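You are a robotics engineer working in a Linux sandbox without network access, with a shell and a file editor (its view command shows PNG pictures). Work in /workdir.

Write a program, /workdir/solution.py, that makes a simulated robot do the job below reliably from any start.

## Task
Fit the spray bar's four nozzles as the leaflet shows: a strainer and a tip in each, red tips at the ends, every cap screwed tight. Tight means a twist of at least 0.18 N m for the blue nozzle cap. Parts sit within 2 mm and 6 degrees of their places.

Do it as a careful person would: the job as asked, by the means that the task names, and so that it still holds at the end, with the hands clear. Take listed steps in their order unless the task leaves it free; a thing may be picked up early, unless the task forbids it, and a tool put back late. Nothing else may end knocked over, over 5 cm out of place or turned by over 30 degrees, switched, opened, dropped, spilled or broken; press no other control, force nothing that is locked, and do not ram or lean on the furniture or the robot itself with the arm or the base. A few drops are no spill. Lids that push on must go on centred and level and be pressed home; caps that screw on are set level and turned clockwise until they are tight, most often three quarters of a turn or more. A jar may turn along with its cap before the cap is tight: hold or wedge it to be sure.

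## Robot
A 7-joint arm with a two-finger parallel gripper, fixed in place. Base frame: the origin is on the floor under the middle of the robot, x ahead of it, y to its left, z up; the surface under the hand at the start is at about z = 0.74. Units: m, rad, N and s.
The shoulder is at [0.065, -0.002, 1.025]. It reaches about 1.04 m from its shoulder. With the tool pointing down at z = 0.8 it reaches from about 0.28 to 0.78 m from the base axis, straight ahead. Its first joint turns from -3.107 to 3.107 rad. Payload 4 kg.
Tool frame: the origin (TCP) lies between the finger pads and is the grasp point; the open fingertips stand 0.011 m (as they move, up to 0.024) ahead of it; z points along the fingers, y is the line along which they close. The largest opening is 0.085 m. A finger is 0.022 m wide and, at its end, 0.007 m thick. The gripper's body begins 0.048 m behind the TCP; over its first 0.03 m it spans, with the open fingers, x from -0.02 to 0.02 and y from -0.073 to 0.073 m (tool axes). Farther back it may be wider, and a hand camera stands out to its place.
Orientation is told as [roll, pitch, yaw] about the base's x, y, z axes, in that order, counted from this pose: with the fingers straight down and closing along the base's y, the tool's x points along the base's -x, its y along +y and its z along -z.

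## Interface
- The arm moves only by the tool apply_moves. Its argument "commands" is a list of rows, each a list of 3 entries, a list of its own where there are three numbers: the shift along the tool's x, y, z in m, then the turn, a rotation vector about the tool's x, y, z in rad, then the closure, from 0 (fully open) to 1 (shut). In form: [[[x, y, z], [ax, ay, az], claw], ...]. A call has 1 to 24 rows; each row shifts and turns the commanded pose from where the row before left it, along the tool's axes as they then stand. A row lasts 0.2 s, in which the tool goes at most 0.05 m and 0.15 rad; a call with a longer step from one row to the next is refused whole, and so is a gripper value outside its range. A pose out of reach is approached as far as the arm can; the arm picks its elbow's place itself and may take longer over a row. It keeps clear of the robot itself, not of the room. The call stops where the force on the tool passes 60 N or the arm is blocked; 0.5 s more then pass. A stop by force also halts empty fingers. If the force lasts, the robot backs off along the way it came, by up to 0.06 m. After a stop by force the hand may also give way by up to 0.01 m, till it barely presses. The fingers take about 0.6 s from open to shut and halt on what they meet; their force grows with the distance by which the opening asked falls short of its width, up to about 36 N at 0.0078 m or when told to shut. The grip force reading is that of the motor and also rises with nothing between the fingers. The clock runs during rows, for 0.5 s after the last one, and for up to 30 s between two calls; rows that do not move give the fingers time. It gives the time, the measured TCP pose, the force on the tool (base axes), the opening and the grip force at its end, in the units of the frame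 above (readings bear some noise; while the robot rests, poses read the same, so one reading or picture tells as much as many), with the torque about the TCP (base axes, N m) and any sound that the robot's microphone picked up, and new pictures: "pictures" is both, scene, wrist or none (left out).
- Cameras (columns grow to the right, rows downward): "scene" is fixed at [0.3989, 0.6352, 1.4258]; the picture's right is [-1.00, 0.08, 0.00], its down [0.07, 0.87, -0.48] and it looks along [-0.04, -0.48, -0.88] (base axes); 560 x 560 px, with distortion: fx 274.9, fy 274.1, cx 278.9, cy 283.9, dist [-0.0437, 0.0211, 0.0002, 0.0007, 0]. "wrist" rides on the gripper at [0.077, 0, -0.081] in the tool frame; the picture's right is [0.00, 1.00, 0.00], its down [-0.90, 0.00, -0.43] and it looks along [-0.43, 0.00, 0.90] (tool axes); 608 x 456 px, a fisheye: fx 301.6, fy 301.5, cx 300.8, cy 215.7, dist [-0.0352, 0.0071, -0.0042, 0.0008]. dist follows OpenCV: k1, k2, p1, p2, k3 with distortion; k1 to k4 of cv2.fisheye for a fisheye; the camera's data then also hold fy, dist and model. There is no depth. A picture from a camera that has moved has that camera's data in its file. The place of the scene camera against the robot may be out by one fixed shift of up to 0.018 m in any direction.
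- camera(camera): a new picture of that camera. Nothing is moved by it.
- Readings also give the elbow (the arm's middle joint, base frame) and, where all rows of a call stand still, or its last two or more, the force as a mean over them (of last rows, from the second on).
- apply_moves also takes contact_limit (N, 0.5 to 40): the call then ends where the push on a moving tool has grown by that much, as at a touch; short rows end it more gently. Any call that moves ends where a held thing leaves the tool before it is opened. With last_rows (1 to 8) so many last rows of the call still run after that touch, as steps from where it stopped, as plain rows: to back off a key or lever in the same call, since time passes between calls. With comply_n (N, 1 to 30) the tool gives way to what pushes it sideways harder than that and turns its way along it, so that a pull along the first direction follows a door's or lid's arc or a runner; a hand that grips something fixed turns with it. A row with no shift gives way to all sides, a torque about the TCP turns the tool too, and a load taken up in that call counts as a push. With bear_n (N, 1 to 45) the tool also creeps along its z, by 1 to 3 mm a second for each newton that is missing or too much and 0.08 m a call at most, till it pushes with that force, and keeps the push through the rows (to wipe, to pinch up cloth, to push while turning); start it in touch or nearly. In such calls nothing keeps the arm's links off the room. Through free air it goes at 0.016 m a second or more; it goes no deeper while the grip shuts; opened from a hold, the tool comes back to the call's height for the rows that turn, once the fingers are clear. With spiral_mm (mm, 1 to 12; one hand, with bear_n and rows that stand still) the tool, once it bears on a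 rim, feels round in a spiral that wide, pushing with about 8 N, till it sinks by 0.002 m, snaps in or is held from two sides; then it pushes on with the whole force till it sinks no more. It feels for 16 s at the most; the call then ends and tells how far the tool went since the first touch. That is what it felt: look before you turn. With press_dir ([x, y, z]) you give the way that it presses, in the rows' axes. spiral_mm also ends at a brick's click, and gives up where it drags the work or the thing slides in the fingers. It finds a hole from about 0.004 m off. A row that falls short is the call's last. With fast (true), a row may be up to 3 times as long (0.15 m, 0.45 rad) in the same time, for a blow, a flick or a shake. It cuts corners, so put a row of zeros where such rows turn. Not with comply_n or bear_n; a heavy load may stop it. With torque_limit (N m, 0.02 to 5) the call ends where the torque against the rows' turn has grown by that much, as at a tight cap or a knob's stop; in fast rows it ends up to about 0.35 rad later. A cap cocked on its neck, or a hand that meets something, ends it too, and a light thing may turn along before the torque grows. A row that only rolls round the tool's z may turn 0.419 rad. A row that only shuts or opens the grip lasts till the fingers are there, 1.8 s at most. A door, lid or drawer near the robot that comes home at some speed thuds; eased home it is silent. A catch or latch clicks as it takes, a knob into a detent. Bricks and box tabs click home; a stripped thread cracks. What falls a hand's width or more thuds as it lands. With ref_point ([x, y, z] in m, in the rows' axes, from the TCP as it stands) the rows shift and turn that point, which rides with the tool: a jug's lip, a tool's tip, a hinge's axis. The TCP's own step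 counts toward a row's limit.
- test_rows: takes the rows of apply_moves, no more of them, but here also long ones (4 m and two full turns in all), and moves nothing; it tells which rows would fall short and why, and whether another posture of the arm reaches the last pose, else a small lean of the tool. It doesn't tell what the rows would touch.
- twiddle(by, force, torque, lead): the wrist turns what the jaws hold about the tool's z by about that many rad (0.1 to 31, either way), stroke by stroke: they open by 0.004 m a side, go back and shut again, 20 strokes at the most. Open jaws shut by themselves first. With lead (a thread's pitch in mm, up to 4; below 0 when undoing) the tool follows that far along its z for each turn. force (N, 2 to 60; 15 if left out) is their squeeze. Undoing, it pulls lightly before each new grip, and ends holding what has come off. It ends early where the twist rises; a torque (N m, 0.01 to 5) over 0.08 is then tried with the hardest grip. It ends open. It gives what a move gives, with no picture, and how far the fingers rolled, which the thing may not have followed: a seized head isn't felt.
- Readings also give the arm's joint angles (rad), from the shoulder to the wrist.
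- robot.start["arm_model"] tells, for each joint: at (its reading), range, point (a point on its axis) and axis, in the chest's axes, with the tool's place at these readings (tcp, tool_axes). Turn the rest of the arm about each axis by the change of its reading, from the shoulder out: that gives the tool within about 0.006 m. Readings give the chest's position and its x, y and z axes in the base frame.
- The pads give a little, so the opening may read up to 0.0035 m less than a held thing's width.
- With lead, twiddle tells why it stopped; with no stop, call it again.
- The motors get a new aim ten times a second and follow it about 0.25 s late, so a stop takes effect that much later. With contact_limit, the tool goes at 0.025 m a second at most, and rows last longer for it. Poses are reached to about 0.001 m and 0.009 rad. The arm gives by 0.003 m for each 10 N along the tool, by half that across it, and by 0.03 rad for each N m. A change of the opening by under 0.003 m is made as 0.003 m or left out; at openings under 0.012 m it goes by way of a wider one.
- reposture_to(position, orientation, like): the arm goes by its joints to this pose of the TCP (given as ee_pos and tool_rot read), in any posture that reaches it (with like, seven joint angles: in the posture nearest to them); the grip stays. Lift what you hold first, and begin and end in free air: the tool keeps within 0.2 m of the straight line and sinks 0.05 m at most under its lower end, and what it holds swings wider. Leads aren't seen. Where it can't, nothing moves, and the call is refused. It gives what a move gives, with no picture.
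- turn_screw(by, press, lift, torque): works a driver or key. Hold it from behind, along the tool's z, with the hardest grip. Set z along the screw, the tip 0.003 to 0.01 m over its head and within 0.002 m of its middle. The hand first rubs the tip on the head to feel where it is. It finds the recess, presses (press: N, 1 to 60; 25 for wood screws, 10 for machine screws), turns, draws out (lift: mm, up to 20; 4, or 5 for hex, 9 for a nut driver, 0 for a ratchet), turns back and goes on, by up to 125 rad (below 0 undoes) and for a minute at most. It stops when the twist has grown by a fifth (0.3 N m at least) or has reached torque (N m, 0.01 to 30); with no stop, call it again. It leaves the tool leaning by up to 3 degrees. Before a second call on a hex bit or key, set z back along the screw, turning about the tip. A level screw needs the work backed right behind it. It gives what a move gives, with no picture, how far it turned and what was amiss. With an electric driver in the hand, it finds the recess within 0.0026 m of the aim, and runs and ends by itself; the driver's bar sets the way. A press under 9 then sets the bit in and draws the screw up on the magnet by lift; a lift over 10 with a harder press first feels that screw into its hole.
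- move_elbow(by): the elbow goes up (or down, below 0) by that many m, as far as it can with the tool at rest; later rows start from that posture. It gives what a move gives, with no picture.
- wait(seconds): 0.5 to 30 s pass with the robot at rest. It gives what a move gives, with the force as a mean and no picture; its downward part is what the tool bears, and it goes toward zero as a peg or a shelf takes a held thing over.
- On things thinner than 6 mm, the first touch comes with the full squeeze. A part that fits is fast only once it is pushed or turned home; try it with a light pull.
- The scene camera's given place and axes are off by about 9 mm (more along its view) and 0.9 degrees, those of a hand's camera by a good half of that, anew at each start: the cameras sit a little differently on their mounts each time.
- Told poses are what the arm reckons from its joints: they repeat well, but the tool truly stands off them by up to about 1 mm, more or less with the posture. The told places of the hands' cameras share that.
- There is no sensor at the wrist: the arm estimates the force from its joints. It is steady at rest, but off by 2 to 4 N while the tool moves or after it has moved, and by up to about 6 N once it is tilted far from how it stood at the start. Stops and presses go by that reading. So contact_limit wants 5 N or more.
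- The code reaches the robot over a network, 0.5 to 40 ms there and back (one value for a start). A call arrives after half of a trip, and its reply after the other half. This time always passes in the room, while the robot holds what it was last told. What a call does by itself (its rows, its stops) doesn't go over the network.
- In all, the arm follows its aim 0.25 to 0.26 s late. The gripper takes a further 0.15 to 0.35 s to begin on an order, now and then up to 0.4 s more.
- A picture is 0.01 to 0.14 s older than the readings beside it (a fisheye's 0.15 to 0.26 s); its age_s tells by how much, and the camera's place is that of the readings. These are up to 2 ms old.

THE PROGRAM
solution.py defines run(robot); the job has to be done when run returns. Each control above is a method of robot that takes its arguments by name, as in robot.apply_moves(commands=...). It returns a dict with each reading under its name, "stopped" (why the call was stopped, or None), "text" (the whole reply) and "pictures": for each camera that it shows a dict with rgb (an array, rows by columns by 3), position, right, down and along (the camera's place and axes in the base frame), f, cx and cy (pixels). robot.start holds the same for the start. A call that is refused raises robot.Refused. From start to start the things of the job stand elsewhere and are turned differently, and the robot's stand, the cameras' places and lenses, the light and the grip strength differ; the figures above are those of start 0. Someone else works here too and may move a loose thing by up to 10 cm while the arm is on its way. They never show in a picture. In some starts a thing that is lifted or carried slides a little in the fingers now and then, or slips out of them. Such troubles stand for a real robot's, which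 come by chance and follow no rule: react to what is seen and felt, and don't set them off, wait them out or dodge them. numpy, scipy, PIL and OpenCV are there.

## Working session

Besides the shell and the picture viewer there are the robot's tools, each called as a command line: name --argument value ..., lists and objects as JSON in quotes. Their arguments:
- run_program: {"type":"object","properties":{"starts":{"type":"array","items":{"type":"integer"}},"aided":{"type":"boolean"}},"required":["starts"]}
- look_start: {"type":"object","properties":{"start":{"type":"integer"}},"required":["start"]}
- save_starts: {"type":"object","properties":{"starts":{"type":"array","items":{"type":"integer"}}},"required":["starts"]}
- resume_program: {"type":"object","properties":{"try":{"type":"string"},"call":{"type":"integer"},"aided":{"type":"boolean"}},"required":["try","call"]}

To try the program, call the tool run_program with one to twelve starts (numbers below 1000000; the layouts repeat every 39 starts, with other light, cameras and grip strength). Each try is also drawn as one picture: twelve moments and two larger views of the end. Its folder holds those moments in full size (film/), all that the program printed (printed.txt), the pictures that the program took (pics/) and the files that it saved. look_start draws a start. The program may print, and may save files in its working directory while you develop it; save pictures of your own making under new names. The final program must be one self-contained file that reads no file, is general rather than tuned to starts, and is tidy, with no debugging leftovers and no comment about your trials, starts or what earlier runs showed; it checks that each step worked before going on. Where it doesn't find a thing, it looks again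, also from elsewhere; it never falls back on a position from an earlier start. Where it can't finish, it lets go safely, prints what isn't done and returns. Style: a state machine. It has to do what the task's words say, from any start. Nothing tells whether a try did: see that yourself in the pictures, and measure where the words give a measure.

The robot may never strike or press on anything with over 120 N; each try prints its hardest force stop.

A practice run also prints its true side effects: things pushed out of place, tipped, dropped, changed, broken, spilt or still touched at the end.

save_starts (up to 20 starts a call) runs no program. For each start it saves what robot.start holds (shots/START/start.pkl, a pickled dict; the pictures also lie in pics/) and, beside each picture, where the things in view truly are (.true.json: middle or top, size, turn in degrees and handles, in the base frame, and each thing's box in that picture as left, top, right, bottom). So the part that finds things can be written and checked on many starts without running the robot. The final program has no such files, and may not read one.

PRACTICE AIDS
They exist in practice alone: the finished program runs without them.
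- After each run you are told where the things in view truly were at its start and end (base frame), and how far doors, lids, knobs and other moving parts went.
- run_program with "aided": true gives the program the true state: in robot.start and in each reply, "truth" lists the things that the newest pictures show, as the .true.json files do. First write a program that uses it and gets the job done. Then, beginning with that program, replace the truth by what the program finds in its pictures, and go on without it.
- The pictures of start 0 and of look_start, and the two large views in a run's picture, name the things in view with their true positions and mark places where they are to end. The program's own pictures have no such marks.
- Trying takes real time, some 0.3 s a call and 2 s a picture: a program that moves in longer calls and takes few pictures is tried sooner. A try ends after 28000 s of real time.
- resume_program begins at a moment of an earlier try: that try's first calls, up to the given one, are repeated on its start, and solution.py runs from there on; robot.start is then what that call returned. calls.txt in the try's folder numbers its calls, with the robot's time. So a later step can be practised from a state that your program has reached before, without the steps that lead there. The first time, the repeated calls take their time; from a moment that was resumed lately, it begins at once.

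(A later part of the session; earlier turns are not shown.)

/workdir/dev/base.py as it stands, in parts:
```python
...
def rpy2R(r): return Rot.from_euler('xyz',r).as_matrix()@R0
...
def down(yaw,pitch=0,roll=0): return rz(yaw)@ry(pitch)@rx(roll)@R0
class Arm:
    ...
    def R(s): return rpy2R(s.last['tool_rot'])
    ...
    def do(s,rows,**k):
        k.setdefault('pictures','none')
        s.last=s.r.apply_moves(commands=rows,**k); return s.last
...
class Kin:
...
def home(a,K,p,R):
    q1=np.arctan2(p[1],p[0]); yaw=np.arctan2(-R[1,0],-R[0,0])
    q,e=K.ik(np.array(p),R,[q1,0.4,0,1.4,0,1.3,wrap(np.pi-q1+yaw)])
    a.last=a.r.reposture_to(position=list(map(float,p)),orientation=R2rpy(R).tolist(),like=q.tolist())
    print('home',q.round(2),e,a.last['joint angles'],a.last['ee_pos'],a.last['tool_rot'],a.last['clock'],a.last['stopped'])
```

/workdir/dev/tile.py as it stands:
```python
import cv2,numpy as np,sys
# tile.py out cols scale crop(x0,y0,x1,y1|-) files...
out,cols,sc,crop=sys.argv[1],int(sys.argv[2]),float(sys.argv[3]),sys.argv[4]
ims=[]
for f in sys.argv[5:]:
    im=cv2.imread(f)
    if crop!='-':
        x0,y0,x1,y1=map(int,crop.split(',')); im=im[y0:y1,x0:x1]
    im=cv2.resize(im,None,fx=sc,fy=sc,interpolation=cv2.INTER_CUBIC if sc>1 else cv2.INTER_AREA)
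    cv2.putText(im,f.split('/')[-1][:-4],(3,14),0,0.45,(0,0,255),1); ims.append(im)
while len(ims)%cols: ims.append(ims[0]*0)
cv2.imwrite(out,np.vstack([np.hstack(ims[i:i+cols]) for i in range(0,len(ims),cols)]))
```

```bash
cd /workdir; cut -c1-140 runs/006_start5/printed.txt | head -80
```

```text
home [ 0.72  0.58 -0.    1.25 -0.    1.31  0.07] 7.888686824072892e-12 [0.714, 0.583, -0.003, 1.248, -0.002, 1.309, 0.068] [0.4627, 0.3535, 
go [0.47 0.42 0.88] err [0.7 0.2 0.5] [-0.41 -0.16 -0.1 ] None F [-1.3, 1.6, 0.4] q [0.801, 0.799, -0.003, 1.206, 0.01, 1.141, -0.024] t 8.5
wait [ 0.32 -0.32  0.4 ] [-0.28 -0.12 -0.1 ] [-0.7, 1.2, 0.4] 9.5
wait [ 0.32 -0.32  0.4 ] [-0.28 -0.12 -0.1 ] [-0.7, 1.3, 0.4] 10.5
zero [ 0.32 -0.32  0.4 ] [-0.28 -0.12 -0.1 ] [-0.6, 1.2, 0.4] 11.2
zero [ 0.32 -0.32  0.4 ] [-0.28 -0.12 -0.1 ] [-0.7, 1.2, 0.4] 11.9
corr [-0.38  0.38 -0.6 ] [-0.28 -0.12 -0.1 ] [-0.5, 0.9, 1.0] 12.6
corr [ 0.22 -0.22  0.6 ] [ 0.12  0.28 -0.1 ] [-0.6, 1.5, 0.4] 13.3
corr [ 0.12 -0.32 -0.5 ] [ 0.41 -0.16  0.18] [-0.4, 1.6, 1.0] 14.0
corr [ 0.02 -0.22  1.  ] [-0.28 -0.12  0.18] [-1.5, 1.0, 0.6] 14.7
step0 [-0.08 -0.02  0.9 ] [-0.28 -0.12  0.18] [-1.5, 1.1, 0.6] 15.4
step0 [-0.08 -0.02  0.9 ] [-0.28 -0.12  0.18] [-1.4, 1.1, 0.7] 16.1
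step0 [ 0.02 -0.02  1.  ] [-0.28 -0.12  0.18] [-1.5, 0.9, 0.5] 16.9
step0 [0.62 0.78 0.9 ] [-0.28 -0.12  0.18] [-0.8, 1.1, 1.1] 17.6
step1 [0.62 0.68 0.8 ] [-0.28 -0.12  0.18] [-0.7, 1.1, 1.2] 18.3
step1 [0.62 0.68 0.9 ] [-0.28 -0.12  0.18] [-0.7, 1.0, 1.1] 19.0
step1 [0.62 0.68 0.9 ] [-0.28 -0.12  0.18] [-0.8, 1.1, 1.1] 19.7
step1 [0.62 0.68 0.9 ] [-0.28 -0.12  0.18] [-0.8, 1.1, 1.1] 20.4
step2 [0.62 0.68 0.9 ] [-0.28 -0.12  0.18] [-0.8, 1.0, 1.1] 21.1
step2 [0.62 0.68 0.9 ] [-0.28 -0.12  0.18] [-0.8, 0.9, 1.1] 21.8
step2 [1.22 1.08 1.5 ] [-0.28 -0.12  0.18] [-1.1, 1.3, 0.5] 22.5
step2 [1.12 0.98 1.3 ] [-0.28 -0.12  0.18] [-0.9, 1.5, 0.7] 23.2
go [0.53 0.36 0.88] err [-1.   0.1 -0.6] [0.12 0.45 0.01] None F [-1.0, 1.2, 1.4] q [0.637, 0.81, -0.016, 1.187, 0.005, 1.148, 0.134] t 24.1
wait [-0.22 -0.18  0.  ] [ 0.    0.16 -0.1 ] [-0.7, 1.0, 0.7] 25.1
wait [-0.22 -0.18 -0.1 ] [ 0.    0.16 -0.1 ] [-0.8, 1.0, 0.7] 26.2
zero [-0.32 -0.18 -0.1 ] [ 0.    0.16 -0.1 ] [-0.7, 1.0, 0.6] 26.9
zero [-0.22 -0.18 -0.1 ] [ 0.    0.16 -0.1 ] [-0.7, 1.0, 0.6] 27.6
corr [-0.22 -0.18 -0.1 ] [ 0.    0.16 -0.1 ] [-0.7, 0.9, 0.5] 28.3
corr [ 0.18  0.72 -0.3 ] [ 0.    0.16 -0.1 ] [-0.8, 0.2, 0.4] 29.0
corr [0.18 0.32 0.8 ] [ 0.37 -0.2   0.53] [-0.1, -0.5, 0.1] 29.7
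corr [-0.52 -0.98 -0.2 ] [-0.41 -0.16 -0.1 ] [0.0, 0.8, 0.4] 30.4
step0 [ 0.08 -0.28 -0.4 ] [-0.41 -0.16 -0.1 ] [0.3, 1.0, 0.5] 31.1
step0 [ 0.18 -0.28 -0.3 ] [-0.36 -0.2  -0.1 ] [0.4, 1.0, 0.5] 31.8
step0 [ 0.18 -0.28 -0.2 ] [-0.36 -0.2  -0.1 ] [0.4, 0.8, 0.6] 32.5
step0 [ 0.18 -0.28 -0.2 ] [-0.36 -0.2  -0.1 ] [0.2, 0.9, 0.6] 33.2
step1 [ 1.08  0.52 -0.2 ] [-0.41 -0.16 -0.1 ] [0.0, 0.7, 0.7] 34.0
step1 [ 1.08  0.42 -0.2 ] [-0.41 -0.16 -0.1 ] [0.2, 0.6, 0.7] 34.7
step1 [ 1.08  0.52 -0.1 ] [-0.36 -0.2  -0.1 ] [0.1, 0.8, 0.6] 35.4
step1 [ 1.08  0.52 -0.1 ] [-0.36 -0.2  -0.1 ] [0.3, 0.6, 0.6] 36.1
step2 [ 1.08  0.52 -0.2 ] [-0.36 -0.2  -0.1 ] [0.2, 0.7, 0.6] 36.8
step2 [ 1.08  0.52 -0.2 ] [-0.36 -0.2  -0.1 ] [0.1, 0.6, 0.7] 37.5
step2 [0.98 0.02 0.9 ] [-0.36 -0.2  -0.1 ] [-0.1, 0.3, 0.5] 38.2
step2 [0.88 0.02 0.9 ] [-0.36 -0.2  -0.1 ] [0.0, 0.3, 0.5] 38.9
go [0.59 0.29 0.88] err [-0.9  0.9 -0.9] [ 0.2   0.36 -0.39] None F [-0.2, 0.9, 1.9] q [0.49, 0.855, -0.017, 1.094, 0.009, 1.196, 0.272] t 3
wait [-0.46  0.06 -0.4 ] [ 0.    0.16 -0.39] [-0.3, 0.7, 2.1] 40.8
wait [-0.46  0.06 -0.5 ] [ 0.    0.16 -0.39] [-0.3, 0.8, 2.0] 41.9
zero [-0.46  0.06 -0.5 ] [ 0.    0.16 -0.39] [-0.3, 0.7, 2.0] 42.6
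zero [-0.46  0.06 -0.5 ] [ 0.    0.16 -0.39] [-0.4, 0.7, 2.2] 43.3
corr [0.04 0.56 0.2 ] [-0.    0.16  0.13] [-0.5, 0.9, 1.6] 44.0
corr [ 1.04 -0.34  0.3 ] [-0.    0.16  0.13] [-1.1, 0.7, 1.4] 44.7
corr [-0.76 -0.04  0.1 ] [ 0.36 -0.2   0.07] [-1.5, 1.3, 1.1] 45.4
corr [ 0.14  0.26 -0.5 ] [-0.36 -0.2   0.13] [0.0, 1.3, 0.7] 46.1
step0 [ 0.24  0.26 -0.3 ] [-0.36 -0.2   0.13] [-0.2, 1.4, 0.7] 46.8
step0 [ 0.14  0.26 -0.3 ] [-0.36 -0.2   0.13] [0.0, 1.3, 0.8] 47.5
step0 [ 0.14  0.26 -0.3 ] [-0.36 -0.2   0.13] [-0.1, 1.3, 0.6] 48.2
step0 [ 1.34  0.06 -0.6 ] [-0.45 -0.12  0.13] [-0.7, 1.2, 0.5] 48.9
step1 [ 1.24  0.46 -0.1 ] [-0.36 -0.2   0.13] [-0.5, 1.3, 1.1] 49.6
step1 [ 1.24  0.46 -0.1 ] [-0.36 -0.2   0.13] [-0.5, 1.4, 1.0] 50.4
step1 [ 1.24  0.46 -0.2 ] [-0.36 -0.2   0.13] [-0.5, 1.5, 1.0] 51.1
step1 [ 0.94  1.96 -0.1 ] [-0.36 -0.2   0.13] [-0.2, 1.7, 0.7] 51.8
step2 [ 0.94  1.86 -0.2 ] [-0.36 -0.2   0.13] [-0.3, 1.7, 0.8] 52.5
step2 [ 0.94  1.86 -0.1 ] [-0.36 -0.2   0.13] [-0.2, 1.6, 0.7] 53.2
step2 [ 0.94  1.86 -0.1 ] [-0.36 -0.2   0.13] [-0.3, 1.7, 0.7] 53.9
step2 [1.24 1.76 0.9 ] [-0.36 -0.2   0.13] [0.5, 1.1, 0.8] 54.6
grip 0.1 0.0772 0.1
grip 0.3 0.0598 0.1
grip 0.5 0.0422 0.1
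grip 0.6 0.034 0.1
grip 0.7 0.0252 0.2
grip 0.8 0.0173 0.2
grip 0.9 0.0082 0.0
grip 1 0.0 16.9
grip 0.5 0.0428 0.1
grip 0 0.0853 0.0
go [0.5  0.39 0.89] err [-0.7  0.3 -0.6] [ 0.08  0.08 -0.28] None F [0.8, 0.2, 1.0] q [0.714, 0.787, -0.019, 1.201, 0.014, 1.154, 0.045] t 6
go [0.5  0.39 0.89] err [-1.   0.3  0.4] [-0.   -0.11 -0.06] None F [-0.3, -0.1, 0.3] q [0.812, 0.784, 0.169, 1.206, -0.131, 1.161, -0.654] 
go [0.5  0.39 0.89] err [-0.4  0.4 -1.2] [-0.04 -0.12 -0.06] None F [0.5, 2.0, 1.4] q [0.918, 0.801, 0.386, 1.213, -0.295, 1.178, -1.342] t 
go [0.5  0.39 0.89] err [ 0.6 -0.1  0.5] [-0.01 -0.29 -0.23] None F [0.1, 0.4, -0.6] q [1.004, 0.827, 0.571, 1.216, -0.433, 1.213, -2.054] t
go [0.5  0.39 0.89] err [-0.2  0.   0.3] [-0.11  0.29 -0.17] None F [-0.4, 0.2, -0.2] q [0.808, 0.791, 0.169, 1.194, -0.133, 1.175, -0.653] 
go [0.5  0.39 0.89] err [-0.2  0.3  0.7] [ 0.12 -0.11 -0.05] None F [-0.7, 0.6, 1.2] q [0.621, 0.798, -0.208, 1.194, 0.161, 1.162, 0.752] t 
```

```bash
cd /workdir; cat dev/base.py > solution.py; cat >> solution.py <<'E'
Z=[0,0,0]
def run(robot):
    np.set_printoptions(precision=2,suppress=True,linewidth=200)
    a=Arm(robot); K=Kin(robot.start)
    bar=np.array([0.498,0.389,0.786])
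    p=bar+[0,0,0.15]; R=down(-2.0)
    home(a,K,p,R)
    a.last=robot.wait(seconds=0.5)
    P0=p.copy(); Rz=R.copy(); L=[]
    S=dict(p=p,R=R)
    def mv(d,w,tag,n=1):
        for i in range(n):
            S['p']=S['p']+S['R']@np.array(d); S['R']=S['R']@Rot.from_rotvec(w).as_matrix()
        a.do([[list(map(float,d)),list(map(float,w)),0]]*n+[[Z,Z,0]]*3)
        c=np.r_[Rz.T@(S['p']-P0),Rot.from_matrix(Rz.T@S['R']).as_rotvec()]*1000
        m=np.r_[Rz.T@(a.p-P0),Rot.from_matrix(Rz.T@a.R).as_rotvec()]*1000
        print(tag,c,m[:3].round(1),m[3:].round(0),'err',(m-c)[:3].round(1),(m-c)[3:].round(0))
    mv(Z,Z,'0')
    for ax in range(3):
        for i in range(9): mv(np.eye(3)[ax]*0.0003,Z,'t%d'%ax)
    for ax in (0,2):
        for i in range(7): mv(Z,np.eye(3)[ax]*0.003,'r%d'%ax)
    for d in (1.3,1.3,-2.4,3.6,-1.5,-1.5,5.3,-2.25,10.4,-10.2):
        mv([d/1000,0,0],Z,'b')
    rng=np.random.default_rng(0)
    for i in range(8):
        mv(rng.uniform(-.006,.006,3),Z,'rand')
    for i in range(6):
        mv(rng.uniform(-.006,.006,3),rng.uniform(-.03,.03,3),'rr')
E
```

```text
(no output)
```

run_program --starts '[5]' --aided true

```text
start 5: the program ran to its end; ended at 94 s after 68 calls; force stops 0; side effects: none; picture: runs/007_start5/film.png
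truly, at the start (base frame, m): grey spray bar middle [0.498, 0.389, 0.786], turned -45.0 degrees; nozzle strainer middle [0.23, 0.547, 0.761], turned -45.0 degrees; red spray tip middle [0.264, 0.368, 0.757], turned 178.0 degrees; nozzle strainer middle [0.233, 0.646, 0.748], turned -163.0 degrees; yellow spray tip middle [0.424, 0.344, 0.754], turned -177.0 degrees; nozzle strainer middle [0.315, 0.508, 0.761], turned -54.0 degrees; yellow spray tip middle [0.411, 0.204, 0.757], turned -170.0 degrees; nozzle strainer middle [0.315, 0.555, 0.761], turned -45.0 degrees; red spray tip middle [0.379, 0.388, 0.754], turned 153.0 degrees; blue nozzle cap middle [0.625, 0.191, 0.755], turned 130.0 degrees; blue nozzle cap middle [0.662, 0.122, 0.755], turned -45.0 degrees; blue nozzle cap middle [0.702, 0.254, 0.755], turned -38.0 degrees; blue nozzle cap middle [0.742, 0.2, 0.755], turned -92.0 degrees; spray bar kit board middle [0.458, 0.351, 0.749], turned -45.0 degrees
truly, at the end (base frame, m): grey spray bar middle [0.498, 0.389, 0.786], turned -45.0 degrees; nozzle strainer middle [0.23, 0.547, 0.761], turned -45.0 degrees; red spray tip middle [0.264, 0.368, 0.757], turned 178.0 degrees; nozzle strainer middle [0.233, 0.646, 0.748], turned -163.0 degrees; yellow spray tip middle [0.424, 0.344, 0.754], turned -177.0 degrees; nozzle strainer middle [0.315, 0.508, 0.761], turned -54.0 degrees; yellow spray tip middle [0.411, 0.204, 0.757], turned -170.0 degrees; nozzle strainer middle [0.315, 0.555, 0.761], turned -45.0 degrees; red spray tip middle [0.379, 0.388, 0.754], turned 153.0 degrees; blue nozzle cap middle [0.625, 0.191, 0.755], turned 130.0 degrees; blue nozzle cap middle [0.662, 0.122, 0.755], turned -45.0 degrees; blue nozzle cap middle [0.702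, 0.254, 0.755], turned -38.0 degrees; blue nozzle cap middle [0.742, 0.2, 0.755], turned -92.0 degrees; spray bar kit board middle [0.458, 0.351, 0.749], turned -45.0 degrees; spray bar leaflet middle [0.622, 0.643, 0.873], turned -38.0 degrees
] [3.5 3.1 2.7] [25.  3. 19.] err [-0.5  0.4 -0. ] [ 4.  3. -2.]
b [ 5.3   2.75  2.7  21.   -0.22 21.  ] [4.9 2.6 2.7] [25.  3. 19.] err [-0.4 -0.2 -0. ] [ 4.  3. -2.]
b [ 2.9   2.7   2.7  21.   -0.22 21.  ] [2.7 2.7 2.5] [25.  3. 19.] err [-0.2  0.  -0.2] [ 4.  3. -2.]
b [ 6.5   2.78  2.7  21.   -0.22 21.  ] [5.5 3.  2.6] [25.  3. 19.] err [-1.   0.2 -0.1] [ 4.  3. -2.]
b [ 5.    2.75  2.7  21.   -0.22 21.  ] [4.7 2.5 2.5] [25.  3. 19.] err [-0.3 -0.3 -0.2] [ 4.  3. -2.]
b [ 3.5   2.72  2.7  21.   -0.22 21.  ] [3.4 3.1 2.2] [25.  3. 19.] err [-0.1  0.4 -0.5] [ 4.  3. -2.]
b [ 8.8   2.83  2.7  21.   -0.22 21.  ] [9.  2.6 3. ] [25.  3. 19.] err [ 0.2 -0.2  0.3] [ 4.  3. -2.]
b [ 6.55  2.78  2.7  21.   -0.22 21.  ] [6.8 2.8 2.9] [25.  3. 19.] err [0.2 0.  0.2] [ 4.  3. -2.]
b [16.95  3.    2.71 21.   -0.22 21.  ] [17.1  2.7  3.1] [25.  3. 19.] err [ 0.1 -0.3  0.4] [ 4.  3. -2.]
b [ 6.75  2.79  2.7  21.   -0.22 21.  ] [7.2 2.7 2.6] [25.  3. 19.] err [ 0.4 -0.1 -0.1] [ 4.  3. -2.]
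rand [ 8.45  0.17 -2.86 21.   -0.22 21.  ] [ 8.6  0.3 -2.7] [25.  3. 19.] err [0.2 0.2 0.2] [ 4.  3. -2.]
rand [ 2.57  3.71  2.17 21.   -0.22 21.  ] [2.6 3.7 1.9] [25.  3. 19.] err [-0.  -0.  -0.3] [ 4.  3. -2.]
rand [ 3.79  6.47  2.75 21.   -0.22 21.  ] [3.5 6.3 2.9] [25.  3. 19.] err [-0.3 -0.2  0.2] [ 4.  3. -2.]
rand [ 8.93 10.5  -3.14 21.   -0.22 21.  ] [ 8.1 10.5 -3.1] [25.  3. 19.] err [-0.8 -0.   0. ] [ 4.  3. -2.]
rand [13.34  4.94 -0.5  21.   -0.22 21.  ] [13.4  4.8 -0.7] [25.  3. 19.] err [ 0.1 -0.1 -0.2] [ 4.  3. -2.]
rand [ 9.36  9.2   0.09 21.   -0.22 21.  ] [9.2 8.8 0.1] [25.  3. 19.] err [-0.2 -0.4  0. ] [ 4.  3. -2.]
rand [ 6.97  8.34 -5.59 21.   -0.22 21.  ] [ 7.   8.5 -5.5] [25.  3. 19.] err [-0.   0.1  0.1] [ 4.  3. -2.]
rand [ 2.42 10.26 -3.78 21.   -0.22 21.  ] [ 2.2 10.2 -3.7] [25.  3. 19.] err [-0.3 -0.   0.1] [ 4.  3. -2.]
rr [ 3.83  8.76  2.15 49.73 11.12 30.15] [3.5 8.8 2. ] [45. 13. 33.] err [-0.4 -0.  -0.2] [-5.  2.  3.]
rr [ 6.08  7.72 -2.31 62.93 13.12 18.73] [ 5.9  7.8 -2. ] [63. 11. 18.] err [-0.2  0.   0.3] [-0. -3. -1.]
rr [ 5.9  12.05  3.19 54.29 17.67  8.23] [ 5.8 12.3  3. ] [60. 19.  8.] err [-0.1  0.3 -0.2] [6. 2. 0.]
rr [ 7.02 10.19  1.76 77.83  1.2  14.97] [ 6.9 10.1  1.6] [75.  2. 11.] err [-0.1 -0.1 -0.2] [-3.  1. -4.]
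rr [  1.98  13.83   5.51  62.    24.69 -10.61] [ 1.9 13.7  5.5] [65. 26. -9.] err [-0.1 -0.2 -0. ] [3. 1. 2.]
rr [ -0.05   9.7    4.71  79.36   9.27 -38.2 ] [-0.2  9.7  4.9] [ 80.  10. -40.] err [-0.1 -0.   0.2] [ 1.  1. -2.]
```

```bash
cd /workdir; cut -c1-170 runs/007_start5/printed.txt | tr -s ' ' | head -44
```

```text
home [ 0.72 0.74 -0. 1.12 -0. 1.28 0.42] 4.854557655755159e-12 [0.73, 0.742, 0.012, 1.117, -0.009, 1.283, 0.421] [0.4976, 0.3892, 0.9354] [0.0, 0.0, -2.002] 6.8 N
0 [0. 0. 0. 0. 0. 0.] [-0.1 -0.5 0.2] [0. 0. 2.] err [-0.1 -0.5 0.2] [0. 0. 2.]
t0 [ 0.3 -0. 0. 0. 0. 0. ] [-0.1 -0.5 0.2] [0. 0. 2.] err [-0.4 -0.5 0.2] [0. 0. 2.]
t0 [ 0.6 -0. 0. 0. 0. 0. ] [ 0.8 -0.2 0.2] [0. 0. 2.] err [ 0.2 -0.2 0.2] [0. 0. 2.]
t0 [ 0.9 -0. 0. 0. 0. 0. ] [ 0.8 -0.2 0.1] [0. 0. 2.] err [-0.1 -0.2 0.1] [0. 0. 2.]
t0 [ 1.2 -0. 0. 0. 0. 0. ] [ 0.8 -0.2 0.1] [0. 0. 2.] err [-0.4 -0.2 0.1] [0. 0. 2.]
t0 [ 1.5 -0. 0. 0. 0. 0. ] [1.7 0.2 0.3] [0. 0. 2.] err [0.2 0.2 0.3] [0. 0. 2.]
t0 [ 1.8 -0. 0. 0. 0. 0. ] [1.8 0.2 0.2] [0. 0. 2.] err [0. 0.2 0.2] [0. 0. 2.]
t0 [ 2.1 -0. 0. 0. 0. 0. ] [1.8 0.2 0.2] [0. 0. 2.] err [-0.3 0.2 0.2] [0. 0. 2.]
t0 [ 2.4 -0. 0. 0. 0. 0. ] [1.8 0.2 0.2] [0. 0. 2.] err [-0.6 0.2 0.2] [0. 0. 2.]
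t0 [ 2.7 -0. 0. 0. 0. 0. ] [ 3.1 -0.4 0.2] [0. 0. 2.] err [ 0.4 -0.4 0.2] [0. 0. 2.]
t1 [2.7 0.3 0. 0. 0. 0. ] [2.6 0.6 0.2] [0. 0. 2.] err [-0.1 0.3 0.2] [0. 0. 2.]
t1 [2.7 0.6 0. 0. 0. 0. ] [2.6 0.6 0.2] [0. 0. 2.] err [-0.1 -0. 0.2] [0. 0. 2.]
t1 [2.7 0.9 0. 0. 0. 0. ] [2.6 0.6 0.2] [0. 0. 2.] err [-0.1 -0.3 0.2] [0. 0. 2.]
t1 [2.7 1.2 0. 0. 0. 0. ] [2.6 0.6 0.2] [0. 0. 2.] err [-0.1 -0.6 0.2] [0. 0. 2.]
t1 [2.7 1.5 0. 0. 0. 0. ] [2.2 1.5 0.1] [0. 0. 2.] err [-0.5 0. 0.1] [0. 0. 2.]
t1 [2.7 1.8 0. 0. 0. 0. ] [2.2 1.5 0.1] [0. 0. 2.] err [-0.5 -0.3 0.1] [0. 0. 2.]
t1 [2.7 2.1 0. 0. 0. 0. ] [2.3 1.6 0.1] [0. 0. 2.] err [-0.4 -0.5 0.1] [0. 0. 2.]
t1 [2.7 2.4 0. 0. 0. 0. ] [2.9 2.8 0.1] [0. 0. 2.] err [0.2 0.4 0.1] [0. 0. 2.]
t1 [2.7 2.7 0. 0. 0. 0. ] [2.9 2.8 0.1] [0. 0. 2.] err [0.2 0.1 0.1] [0. 0. 2.]
t2 [2.7 2.7 0.3 0. 0. 0. ] [2.9 2.8 0.1] [0. 0. 2.] err [ 0.2 0.1 -0.2] [0. 0. 2.]
t2 [2.7 2.7 0.6 0. 0. 0. ] [2.9 2.8 0.1] [0. 0. 2.] err [ 0.2 0.1 -0.5] [0. 0. 2.]
t2 [2.7 2.7 0.9 0. 0. 0. ] [2.9 2.7 1. ] [0. 0. 2.] err [0.2 0. 0.1] [0. 0. 2.]
t2 [2.7 2.7 1.2 0. 0. 0. ] [2.9 2.7 1. ] [0. 0. 2.] err [ 0.2 0. -0.2] [0. 0. 2.]
t2 [2.7 2.7 1.5 0. 0. 0. ] [2.9 2.7 1. ] [0. 0. 2.] err [ 0.2 0. -0.5] [0. 0. 2.]
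t2 [2.7 2.7 1.8 0. 0. 0. ] [2.9 2.6 2.3] [0. 0. 2.] err [ 0.2 -0.1 0.5] [0. 0. 2.]
t2 [2.7 2.7 2.1 0. 0. 0. ] [2.9 2.6 2.2] [0. 0. 2.] err [ 0.2 -0.1 0.1] [0. 0. 2.]
t2 [2.7 2.7 2.4 0. 0. 0. ] [2.9 2.6 2.2] [0. 0. 2.] err [ 0.2 -0.1 -0.2] [0. 0. 2.]
t2 [2.7 2.7 2.7 0. 0. 0. ] [2.9 2.6 3.2] [0. 0. 2.] err [ 0.2 -0.1 0.5] [0. 0. 2.]
r0 [ 2.7 2.7 2.7 3. 0. -0. ] [2.9 2.6 3. ] [0. 0. 2.] err [ 0.2 -0.1 0.3] [-3. -0. 2.]
r0 [ 2.7 2.7 2.7 6. 0. -0. ] [2.9 2.6 3.1] [0. 0. 2.] err [ 0.2 -0.1 0.4] [-6. -0. 2.]
r0 [ 2.7 2.7 2.7 9. 0. -0. ] [2.9 2.7 3.1] [9. 4. 2.] err [0.2 0. 0.4] [-0. 4. 2.]
r0 [ 2.7 2.7 2.7 12. 0. -0. ] [2.9 2.7 3. ] [9. 4. 2.] err [0.2 0. 0.3] [-3. 4. 2.]
r0 [ 2.7 2.7 2.7 15. 0. 0. ] [2.8 2.1 2.8] [16. 0. 2.] err [ 0.1 -0.6 0.1] [1. 0. 2.]
r0 [ 2.7 2.7 2.7 18. -0. 0. ] [2.9 2.2 2.8] [16. 0. 2.] err [ 0.2 -0.5 0.1] [-2. 0. 2.]
r0 [ 2.7 2.7 2.7 21. -0. 0. ] [2.9 2.2 2.8] [16. 0. 2.] err [ 0.2 -0.5 0.1] [-5. 0. 2.]
r2 [ 2.7 2.7 2.7 21. -0.03 3. ] [2.9 2.2 2.8] [16. 0. 2.] err [ 0.2 -0.5 0.1] [-5. 0. -1.]
r2 [ 2.7 2.7 2.7 21. -0.06 6. ] [2.9 2.2 2.8] [16. 0. 2.] err [ 0.2 -0.5 0.1] [-5. 0. -4.]
r2 [ 2.7 2.7 2.7 21. -0.09 9. ] [2.7 2.7 2.8] [25. 4. 11.] err [-0. 0. 0.1] [4. 4. 2.]
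r2 [ 2.7 2.7 2.7 21. -0.13 12. ] [2.7 2.7 2.7] [25. 4. 11.] err [-0. 0. 0.] [ 4. 4. -1.]
r2 [ 2.7 2.7 2.7 21. -0.16 15. ] [2.6 2.6 2.7] [25. 4. 11.] err [-0.1 -0.1 0. ] [ 4. 4. -4.]
r2 [ 2.7 2.7 2.7 21. -0.19 18. ] [2.7 2.7 2.7] [25. 3. 19.] err [-0. 0. 0.] [4. 3. 1.]
r2 [ 2.7 2.7 2.7 21. -0.22 21. ] [2.7 2.7 2.7] [25. 3. 19.] err [-0. 0. 0.] [ 4. 3. -2.]
b [ 4. 2.73 2.7 21. -0.22 21. ] [3.5 3.1 2.7] [25. 3. 19.] err [-0.5 0.4 -0. ] [ 4. 3. -2.]
```

```bash
cd /workdir; cat > dev/cal1.py <<'E'
import sys,glob,pickle; sys.path.insert(0,'dev')
from base import *
from scipy.optimize import least_squares
from scipy.ndimage import map_coordinates
np.set_printoptions(precision=3,suppress=True,linewidth=200)
D=[pickle.load(open(f,'rb')) for f in sorted(glob.glob('runs/006_start5/cal*.pkl'))]
for d in D:
    p=d['pic']; R=rpy2R(d['last']['tool_rot']); C=np.array([p['right'],p['down'],p['along']]).T
    d['C']=C; d['c']=p['position']
M=np.array([np.r_[rpy2R(d['last']['tool_rot']).T@(d['c']-d['last']['ee_pos'])*1000,(rpy2R(d['last']['tool_rot']).T@d['C'][:,2])*1000] for d in D])
print(M.mean(0),M.std(0))
def proj(p,C,c,P):
    X=(P-c)@C; r=np.hypot(X[...,0],X[...,1]); th=np.arctan2(r,X[...,2]); k=p['dist']
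    td=th*(1+k[0]*th**2+k[1]*th**4+k[2]*th**6+k[3]*th**8)
    return np.stack([p['cx']+p['f']*td*X[...,0]/r,p['cy']+p['fy']*td*X[...,1]/r],-1)
def rays(p,uv):
    x=(uv[...,0]-p['cx'])/p['f']; y=(uv[...,1]-p['cy'])/p['fy']; td=np.hypot(x,y); th=td.copy(); k=p['dist']
    for i in range(8): th=td/(1+k[0]*th**2+k[1]*th**4+k[2]*th**6+k[3]*th**8)
    return np.stack([np.sin(th)*x/td,np.sin(th)*y/td,np.cos(th)],-1)
bar=np.array([0.498,0.389,0.826]); u=np.array([1,-1,0])/2**.5
N=np.array([bar+u*x for x in(-.135,-.045,.045,.135)])
A=np.linspace(0,2*np.pi,48,endpoint=False); circ=np.c_[np.cos(A),np.sin(A),0*A]
obs=[]
for i,d in enumerate(D):
    p=d['pic']; g=p['rgb'].astype(float).mean(2); vis=p['rgb'][:,:,::-1].copy()
    for j,n in enumerate(N):
        uv=proj(p,d['C'],d['c'],n)
        if not(20<uv[0]<588 and 15<uv[1]<330): continue
        best=None
        # search offset
        o=np.stack(np.meshgrid(np.arange(-12,12.1,.5),np.arange(-12,12.1,.5)),-1).reshape(-1,2)/1000; o=np.c_[o,0*o[:,0]]
        S=lambda r: map_coordinates(g,proj(p,d['C'],d['c'],n+o[:,None]+r*circ[::3])[...,::-1].transpose(2,0,1),order=1)
        sc=np.percentile(S(.009),15,axis=1)-S(.005).max(1)
        c0=n+o[sc.argmax()]
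        if sc.max()<25: continue
        for it in range(2):
            rr=np.linspace(.005,.009,41)
            uvs=proj(p,d['C'],d['c'],c0+rr[None,:,None]*circ[:,None,:])
            I=map_coordinates(g,uvs[...,::-1].transpose(2,0,1),order=1)
            lo=I[:,:5].mean(1); hi=I[:,-5:].mean(1); f=np.clip((I-lo[:,None])/(hi-lo)[:,None],0,1)
            re=rr[-1]-f.mean(1)*(rr[-1]-rr[0])
            s=np.linalg.lstsq(np.c_[circ[:,:2],np.ones(48)],re,rcond=None)[0]
            pts=c0+re[:,None]*circ; c0=c0+[s[0],s[1],0]
        uv=proj(p,d['C'],d['c'],pts); obs.append((i,j,rays(p,uv),sc.max(),s[2]))
        for q in uv: vis[int(q[1]+.5),int(q[0]+.5)]=(0,0,255)
    cv2.imwrite('dev/v/c%02d.png'%i,vis)
def res(x,obs,detail=False):
    out=[]
    for i,j,ry_,_,_ in obs:
        d=D[i]; C=d['C']@Rot.from_rotvec(x[3:6]).as_matrix(); c=d['c']+rpy2R(d['last']['tool_rot'])@x[:3]
        n=x[7+3*j:10+3*j]; w=ry_@C.T; P=c+w*((n[2]-c[2])/w[:,2])[:,None]
        e=(np.linalg.norm(P-n,axis=1)-x[6])*1000
        if detail:
            q=(P-n)[:,:2]; q/=np.linalg.norm(q,axis=1)[:,None]; s=np.linalg.lstsq(np.c_[q,np.ones(len(q))],e,rcond=None)[0]
            print(i,j,s,'%.3f'%(e-np.c_[q,np.ones(len(q))]@s).std(),end=' | ' if j<3 else '\n')
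        out.append(e*0.15/np.linalg.norm(n-c))
    return np.concatenate(out)
x0=np.r_[np.zeros(6),.007,N.ravel()]
s=least_squares(res,x0,args=(obs,),x_scale=.001,loss='soft_l1',f_scale=.3); x=s.x
print(x[:7]*1000,x[7:].reshape(4,3)*1000,res(x,obs).std(),np.linalg.norm(np.diff(x[7:].reshape(4,3),axis=0),axis=1)*1000); res(x,obs,True)
for sub in ([0,2,5],[0,2,5,8],[7,8,9,11],[0,2,5,13,14,15],[10,11,12,8]):
    o=[k for k in obs if k[0] in sub]; s=least_squares(res,x0,args=(o,),x_scale=.001,loss='soft_l1',f_scale=.3); print('\n',sub,s.x[:7]*1000,s.x[10:13]*1000,end='')
pickle.dump(x,open('dev/cal5.pkl','wb'))
E
python3 dev/cal1.py
```

```text
[  76.64    -0.096  -81.376 -430.459    0.286  902.617] [0.488 0.584 0.182 0.696 1.114 0.325]
[  2.627  -2.299  -9.247 -14.163   0.252   7.784   7.048] [[399.07  484.688 825.936]
 [463.404 421.602 826.058]
 [527.707 358.587 826.084]
 [591.938 295.63  826.097]] 0.1309520999154316 [90.105 90.032 89.939]
0 0 [ 0.134 -0.063 -0.113] 0.057 | 0 1 [ 0.139  0.037 -0.044] 0.056 | 0 2 [ 0.142  0.1   -0.029] 0.054 | 0 3 [ 0.197  0.098 -0.083] 0.046
1 1 [ 0.128  0.01  -0.068] 0.052 | 1 2 [ 0.126 -0.019  0.038] 0.102 | 1 3 [ 0.093  0.047 -0.022] 0.041
2 1 [ 0.163  0.142 -0.003] 0.055 | 2 2 [0.18  0.055 0.061] 0.040 | 3 1 [ 0.038  0.115 -0.028] 0.094 | 3 2 [ 0.023  0.055 -0.006] 0.050 | 3 3 [-0.23   0.147 -0.035] 0.059
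4 0 [-0.014 -0.112 -0.013] 0.049 | 4 1 [-0.03  -0.001  0.022] 0.044 | 4 2 [ 0.025 -0.133 -0.014] 0.092 | 5 1 [-0.093 -0.192  0.058] 0.043 | 5 2 [-0.144 -0.197 -0.045] 0.057 | 6 0 [-0.057  0.194 -0.012] 0.043 | 6 1 [-0.072  0.146  0.016] 0.056 | 6 2 [-0.122  0.118 -0.041] 0.072 | 7 1 [-0.221 -0.172 -0.033] 0.066 | 7 2 [-0.318 -0.126 -0.116] 0.050 | 7 3 [-0.226 -0.333 -0.056] 0.101
8 0 [-0.006 -0.076 -0.146] 0.066 | 8 1 [-0.117  0.004 -0.042] 0.100 | 8 2 [-0.049  0.009 -0.034] 0.094 | 8 3 [ 0.106  0.002 -0.124] 0.086
9 0 [-0.088  0.265 -0.037] 0.075 | 9 1 [-0.009  0.106 -0.071] 0.075 | 9 2 [-0.064 -0.019 -0.063] 0.071 | 10 1 [-0.036  0.097  0.031] 0.052 | 10 2 [-0.136  0.03   0.093] 0.051 | 11 0 [ 0.286 -0.135 -0.035] 0.045 | 11 1 [ 0.221 -0.102  0.033] 0.061 | 11 2 [ 0.301 -0.078 -0.035] 0.056 | 12 0 [0.103 0.123 0.111] 0.046 | 12 1 [ 0.024 -0.055  0.167] 0.133 | 13 0 [-0.311 -0.185 -0.003] 0.042 | 13 1 [-0.286 -0.261  0.043] 0.071 | 14 0 [ 0.111 -0.092 -0.08 ] 0.055 | 14 1 [-0.056  0.034  0.006] 0.063 | 14 2 [-0.165  0.017  0.028] 0.076 | 14 3 [-0.061 -0.015 -0.05 ] 0.067
15 0 [-0.139 -0.038 -0.043] 0.163 | 15 1 [ 0.019 -0.01  -0.062] 0.070 | 15 2 [ 0.023 -0.029 -0.04 ] 0.049 | 15 3 [ 0.161 -0.114 -0.06 ] 0.056
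16 2 [-0.031  0.05  -0.047] 0.046 | 16 3 [-0.037 -0.026  0.007] 0.043
17 0 [-0.145  0.01   0.039] 0.051 | 17 1 [-0.004  0.035 -0.026] 0.042 | 
 [0, 2, 5] [ -22.901   12.345  109.234  -16.261 -107.681  236.17     4.912] [480.309 416.644 753.371]
 [0, 2, 5, 8] [  2.189  -0.936  23.343 -11.346  -6.319  19.758   7.027] [463.943 422.031 793.184]
 [7, 8, 9, 11] [  1.358  -3.059 -21.582  -9.84    3.99    4.589   6.98 ] [463.26  421.285 838.6  ]
 [0, 2, 5, 13, 14, 15] [ 21.2    -2.483 -29.893 -15.489  -0.848   5.593   8.653] [455.575 429.161 812.253]
 [10, 11, 12, 8] [  3.367  -0.63   12.542 -21.086  -8.96   28.959   7.087] [463.503 421.656 804.939]
```

```bash
cd /workdir; cat >> dev/cal1.py <<'E'
print()
for d,m in zip(D,M): print(m,d['last']['tool_rot'],d['last']['ee_pos'],d['pic']['age_s'])
# use ee_pos/tool_rot instead of told camera
Mn=np.array([[0,1,0],[-.9026,0,-.4305],[-.4305,0,.9026]]).T
for d in D:
    R=rpy2R(d['last']['tool_rot']); d['C']=R@Mn; d['c']=np.array(d['last']['ee_pos'])+R@[.07664,0,-.08138]
s=least_squares(res,x0,args=(obs,),x_scale=.001,loss='soft_l1',f_scale=.3); x=s.x
print(x[:7]*1000,x[7:].reshape(4,3)*1000,res(x,obs).std(),np.linalg.norm(np.diff(x[7:].reshape(4,3),axis=0),axis=1)*1000)
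E
python3 dev/cal1.py | tail -23
```

```text
 [10, 11, 12, 8] [  3.367  -0.63   12.542 -21.086  -8.96   28.959   7.087] [463.503 421.656 804.939]
[  76.158   -0.056  -81.5   -430.859    0.801  902.404] [-0.004, 0.0, -2.361] [0.4984, 0.3889, 0.886] 0.214
[  76.497    0.738  -81.424 -430.227    0.806  902.77 ] [0.0, 0.001, 3.129] [0.4973, 0.3892, 0.8865] 0.197
[  77.218    0.646  -81.646 -429.848    0.878  902.842] [-0.001, 0.002, 2.328] [0.4978, 0.3893, 0.8849] 0.208
[  77.473    0.408  -81.648 -430.385    0.674  902.649] [-0.005, 0.002, 1.527] [0.4987, 0.3887, 0.8865] 0.201
[  76.382   -0.685  -81.549 -430.666   -0.421  902.541] [0.002, 0.002, -1.557] [0.4984, 0.3889, 0.8868] 0.208
[  77.008   -0.626  -81.248 -431.07    -1.124  902.339] [0.002, 0.002, -0.757] [0.497, 0.3886, 0.8865] 0.201
[  77.455   -0.327  -80.945 -430.839   -1.729  902.442] [-0.001, 0.002, 0.046] [0.4978, 0.3894, 0.8855] 0.218
[  76.993   -0.695  -81.4   -429.885   -1.122  902.9  ] [0.0, 0.0, -0.754] [0.4986, 0.3886, 0.9659] 0.211
[  76.255   -0.056  -81.306 -430.344    1.118  902.729] [0.0, -0.004, -2.356] [0.498, 0.3895, 0.9658] 0.208
[  76.89     0.565  -81.314 -430.048    1.59   902.738] [-0.007, -0.004, 2.326] [0.4978, 0.3895, 0.966] 0.205
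[  76.53     0.971  -81.369 -428.684    1.933  903.424] [0.002, 0.003, 2.326] [0.4658, 0.4199, 0.8459] 0.219
[  76.096    0.093  -81.225 -430.972    0.763  902.377] [-0.005, 0.001, -2.358] [0.4665, 0.4212, 0.8464] 0.216
[  77.065   -1.12   -81.341 -429.951    0.411  902.832] [0.0, -0.007, -0.757] [0.467, 0.422, 0.8455] 0.214
[  77.045   -1.019  -81.408 -430.001   -1.834  902.893] [0.002, 0.403, -0.754] [0.4977, 0.3883, 0.8864] 0.195
[  76.164   -0.208  -81.531 -431.718    0.65   902.084] [-0.001, 0.396, -2.354] [0.4981, 0.3887, 0.8857] 0.192
[  76.207    0.11   -81.051 -431.067    0.092  902.363] [-0.003, -0.297, -2.354] [0.4974, 0.3889, 0.8859] 0.218
[  76.012   -0.236  -81.302 -431.526    1.87   902.021] [0.005, 0.0, -2.36] [0.5936, 0.293, 0.8464] 0.2
[  76.063   -0.23   -81.552 -430.174   -0.211  902.763] [-0.001, -0.002, -2.36] [0.4024, 0.4843, 0.847] 0.194
[  2.567  -2.137  -9.457 -12.056  -0.508   7.092   7.038] [[400.117 485.327 826.504]
 [464.142 422.27  826.324]
 [528.269 359.259 826.192]
 [592.463 296.157 825.926]] 0.1520438464841005 [89.863 89.904 90.016]
```

```bash
cd /workdir; cat > dev/dims.py <<'E'
import sys,glob,pickle; sys.path.insert(0,'dev')
from base import *
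from scipy.ndimage import map_coordinates
Mn=np.array([[0,1,0],[-.9026,0,-.4305],[-.4305,0,.9026]]).T
x=np.array([2.567,-2.137,-9.457,-12.056,-0.508,7.092])/1000
def load(f):
    d=pickle.load(open(f,'rb')); R=rpy2R(d['last']['tool_rot'])
    return d['pic'],R@Mn@Rot.from_rotvec(x[3:]).as_matrix(),np.array(d['last']['ee_pos'])+R@(np.array([.07664,0,-.08138])+x[:3]),R,np.array(d['last']['ee_pos'])
def proj(p,C,c,P):
    X=(P-c)@C; r=np.hypot(X[...,0],X[...,1]); th=np.arctan2(r,X[...,2]); k=p['dist']
    td=th*(1+k[0]*th**2+k[1]*th**4+k[2]*th**6+k[3]*th**8)
    return np.stack([p['cx']+p['f']*td*X[...,0]/r,p['cy']+p['fy']*td*X[...,1]/r],-1)
def rect(f,o,e1,e2,n=20,s=10):
    p,C,c,R,t=load(f); g=(np.arange(2*n*s)-n*s)/s/1000
    P=np.array(o)+g[None,:,None]*np.array(e1)-g[:,None,None]*np.array(e2)
    uv=proj(p,C,c,P).astype(np.float32)
    im=cv2.remap(p['rgb'],uv[...,0],uv[...,1],cv2.INTER_CUBIC)[:,:,::-1].copy()
    im=np.clip(im*1.25,0,255).astype(np.uint8)
    for k in range(0,2*n*s,5*s):
        for l in range(0,2*n*s,s): im[k,l]=(255,255,255); im[l,k]=(255,255,255)
    cv2.line(im,(n*s-6,n*s),(n*s+6,n*s),(255,0,255),1);cv2.line(im,(n*s,n*s-6),(n*s,n*s+6),(255,0,255),1)
    return im
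if __name__=='__main__':
    r='runs/005_start5/'; X=[1,0,0];Y=[0,1,0];Z=[0,0,1]
    def tl(a,t): a=np.radians(a);t=np.radians(t); return np.array([np.cos(a)*np.sin(t),np.sin(a)*np.sin(t),np.cos(t)])
    ims=[rect(r+'str0.pkl',[.315,.508,.777],X,Y),rect(r+'cap1.pkl',[.662,.122,.765],X,Y),rect(r+'noz0.pkl',[.4001,.4853,.826],X,Y),rect(r+'tip1.pkl',[.264,.368,.7545],X,Y)]
    for f,o,aa,t in(('tipl0',[.379,.388,.754],63,107),('strl1',[.233,.646,.748],107,84)):
        a=tl(aa,t); h=np.cross(Z,a); h/=np.linalg.norm(h); ims.append(rect(r+f+'.pkl',o,h,a))
    h=np.array([1,-1,0])/2**.5
    ims+=[rect(r+'tip2.pkl',[.264,.368,.7575],h,Z),rect(r+'noz0.pkl',[.4001,.4853,.815],h,Z)]
    cv2.imwrite('dev/v/a.png',np.vstack([np.hstack(ims[:4]),np.hstack(ims[4:])]))
E
python3 dev/dims.py; python3 dev/tile.py dev/v/b.png 4 1.6 130,0,430,380 runs/005_start5/film/0{1,4,6,8}*.png
```

```text
(no output)
```

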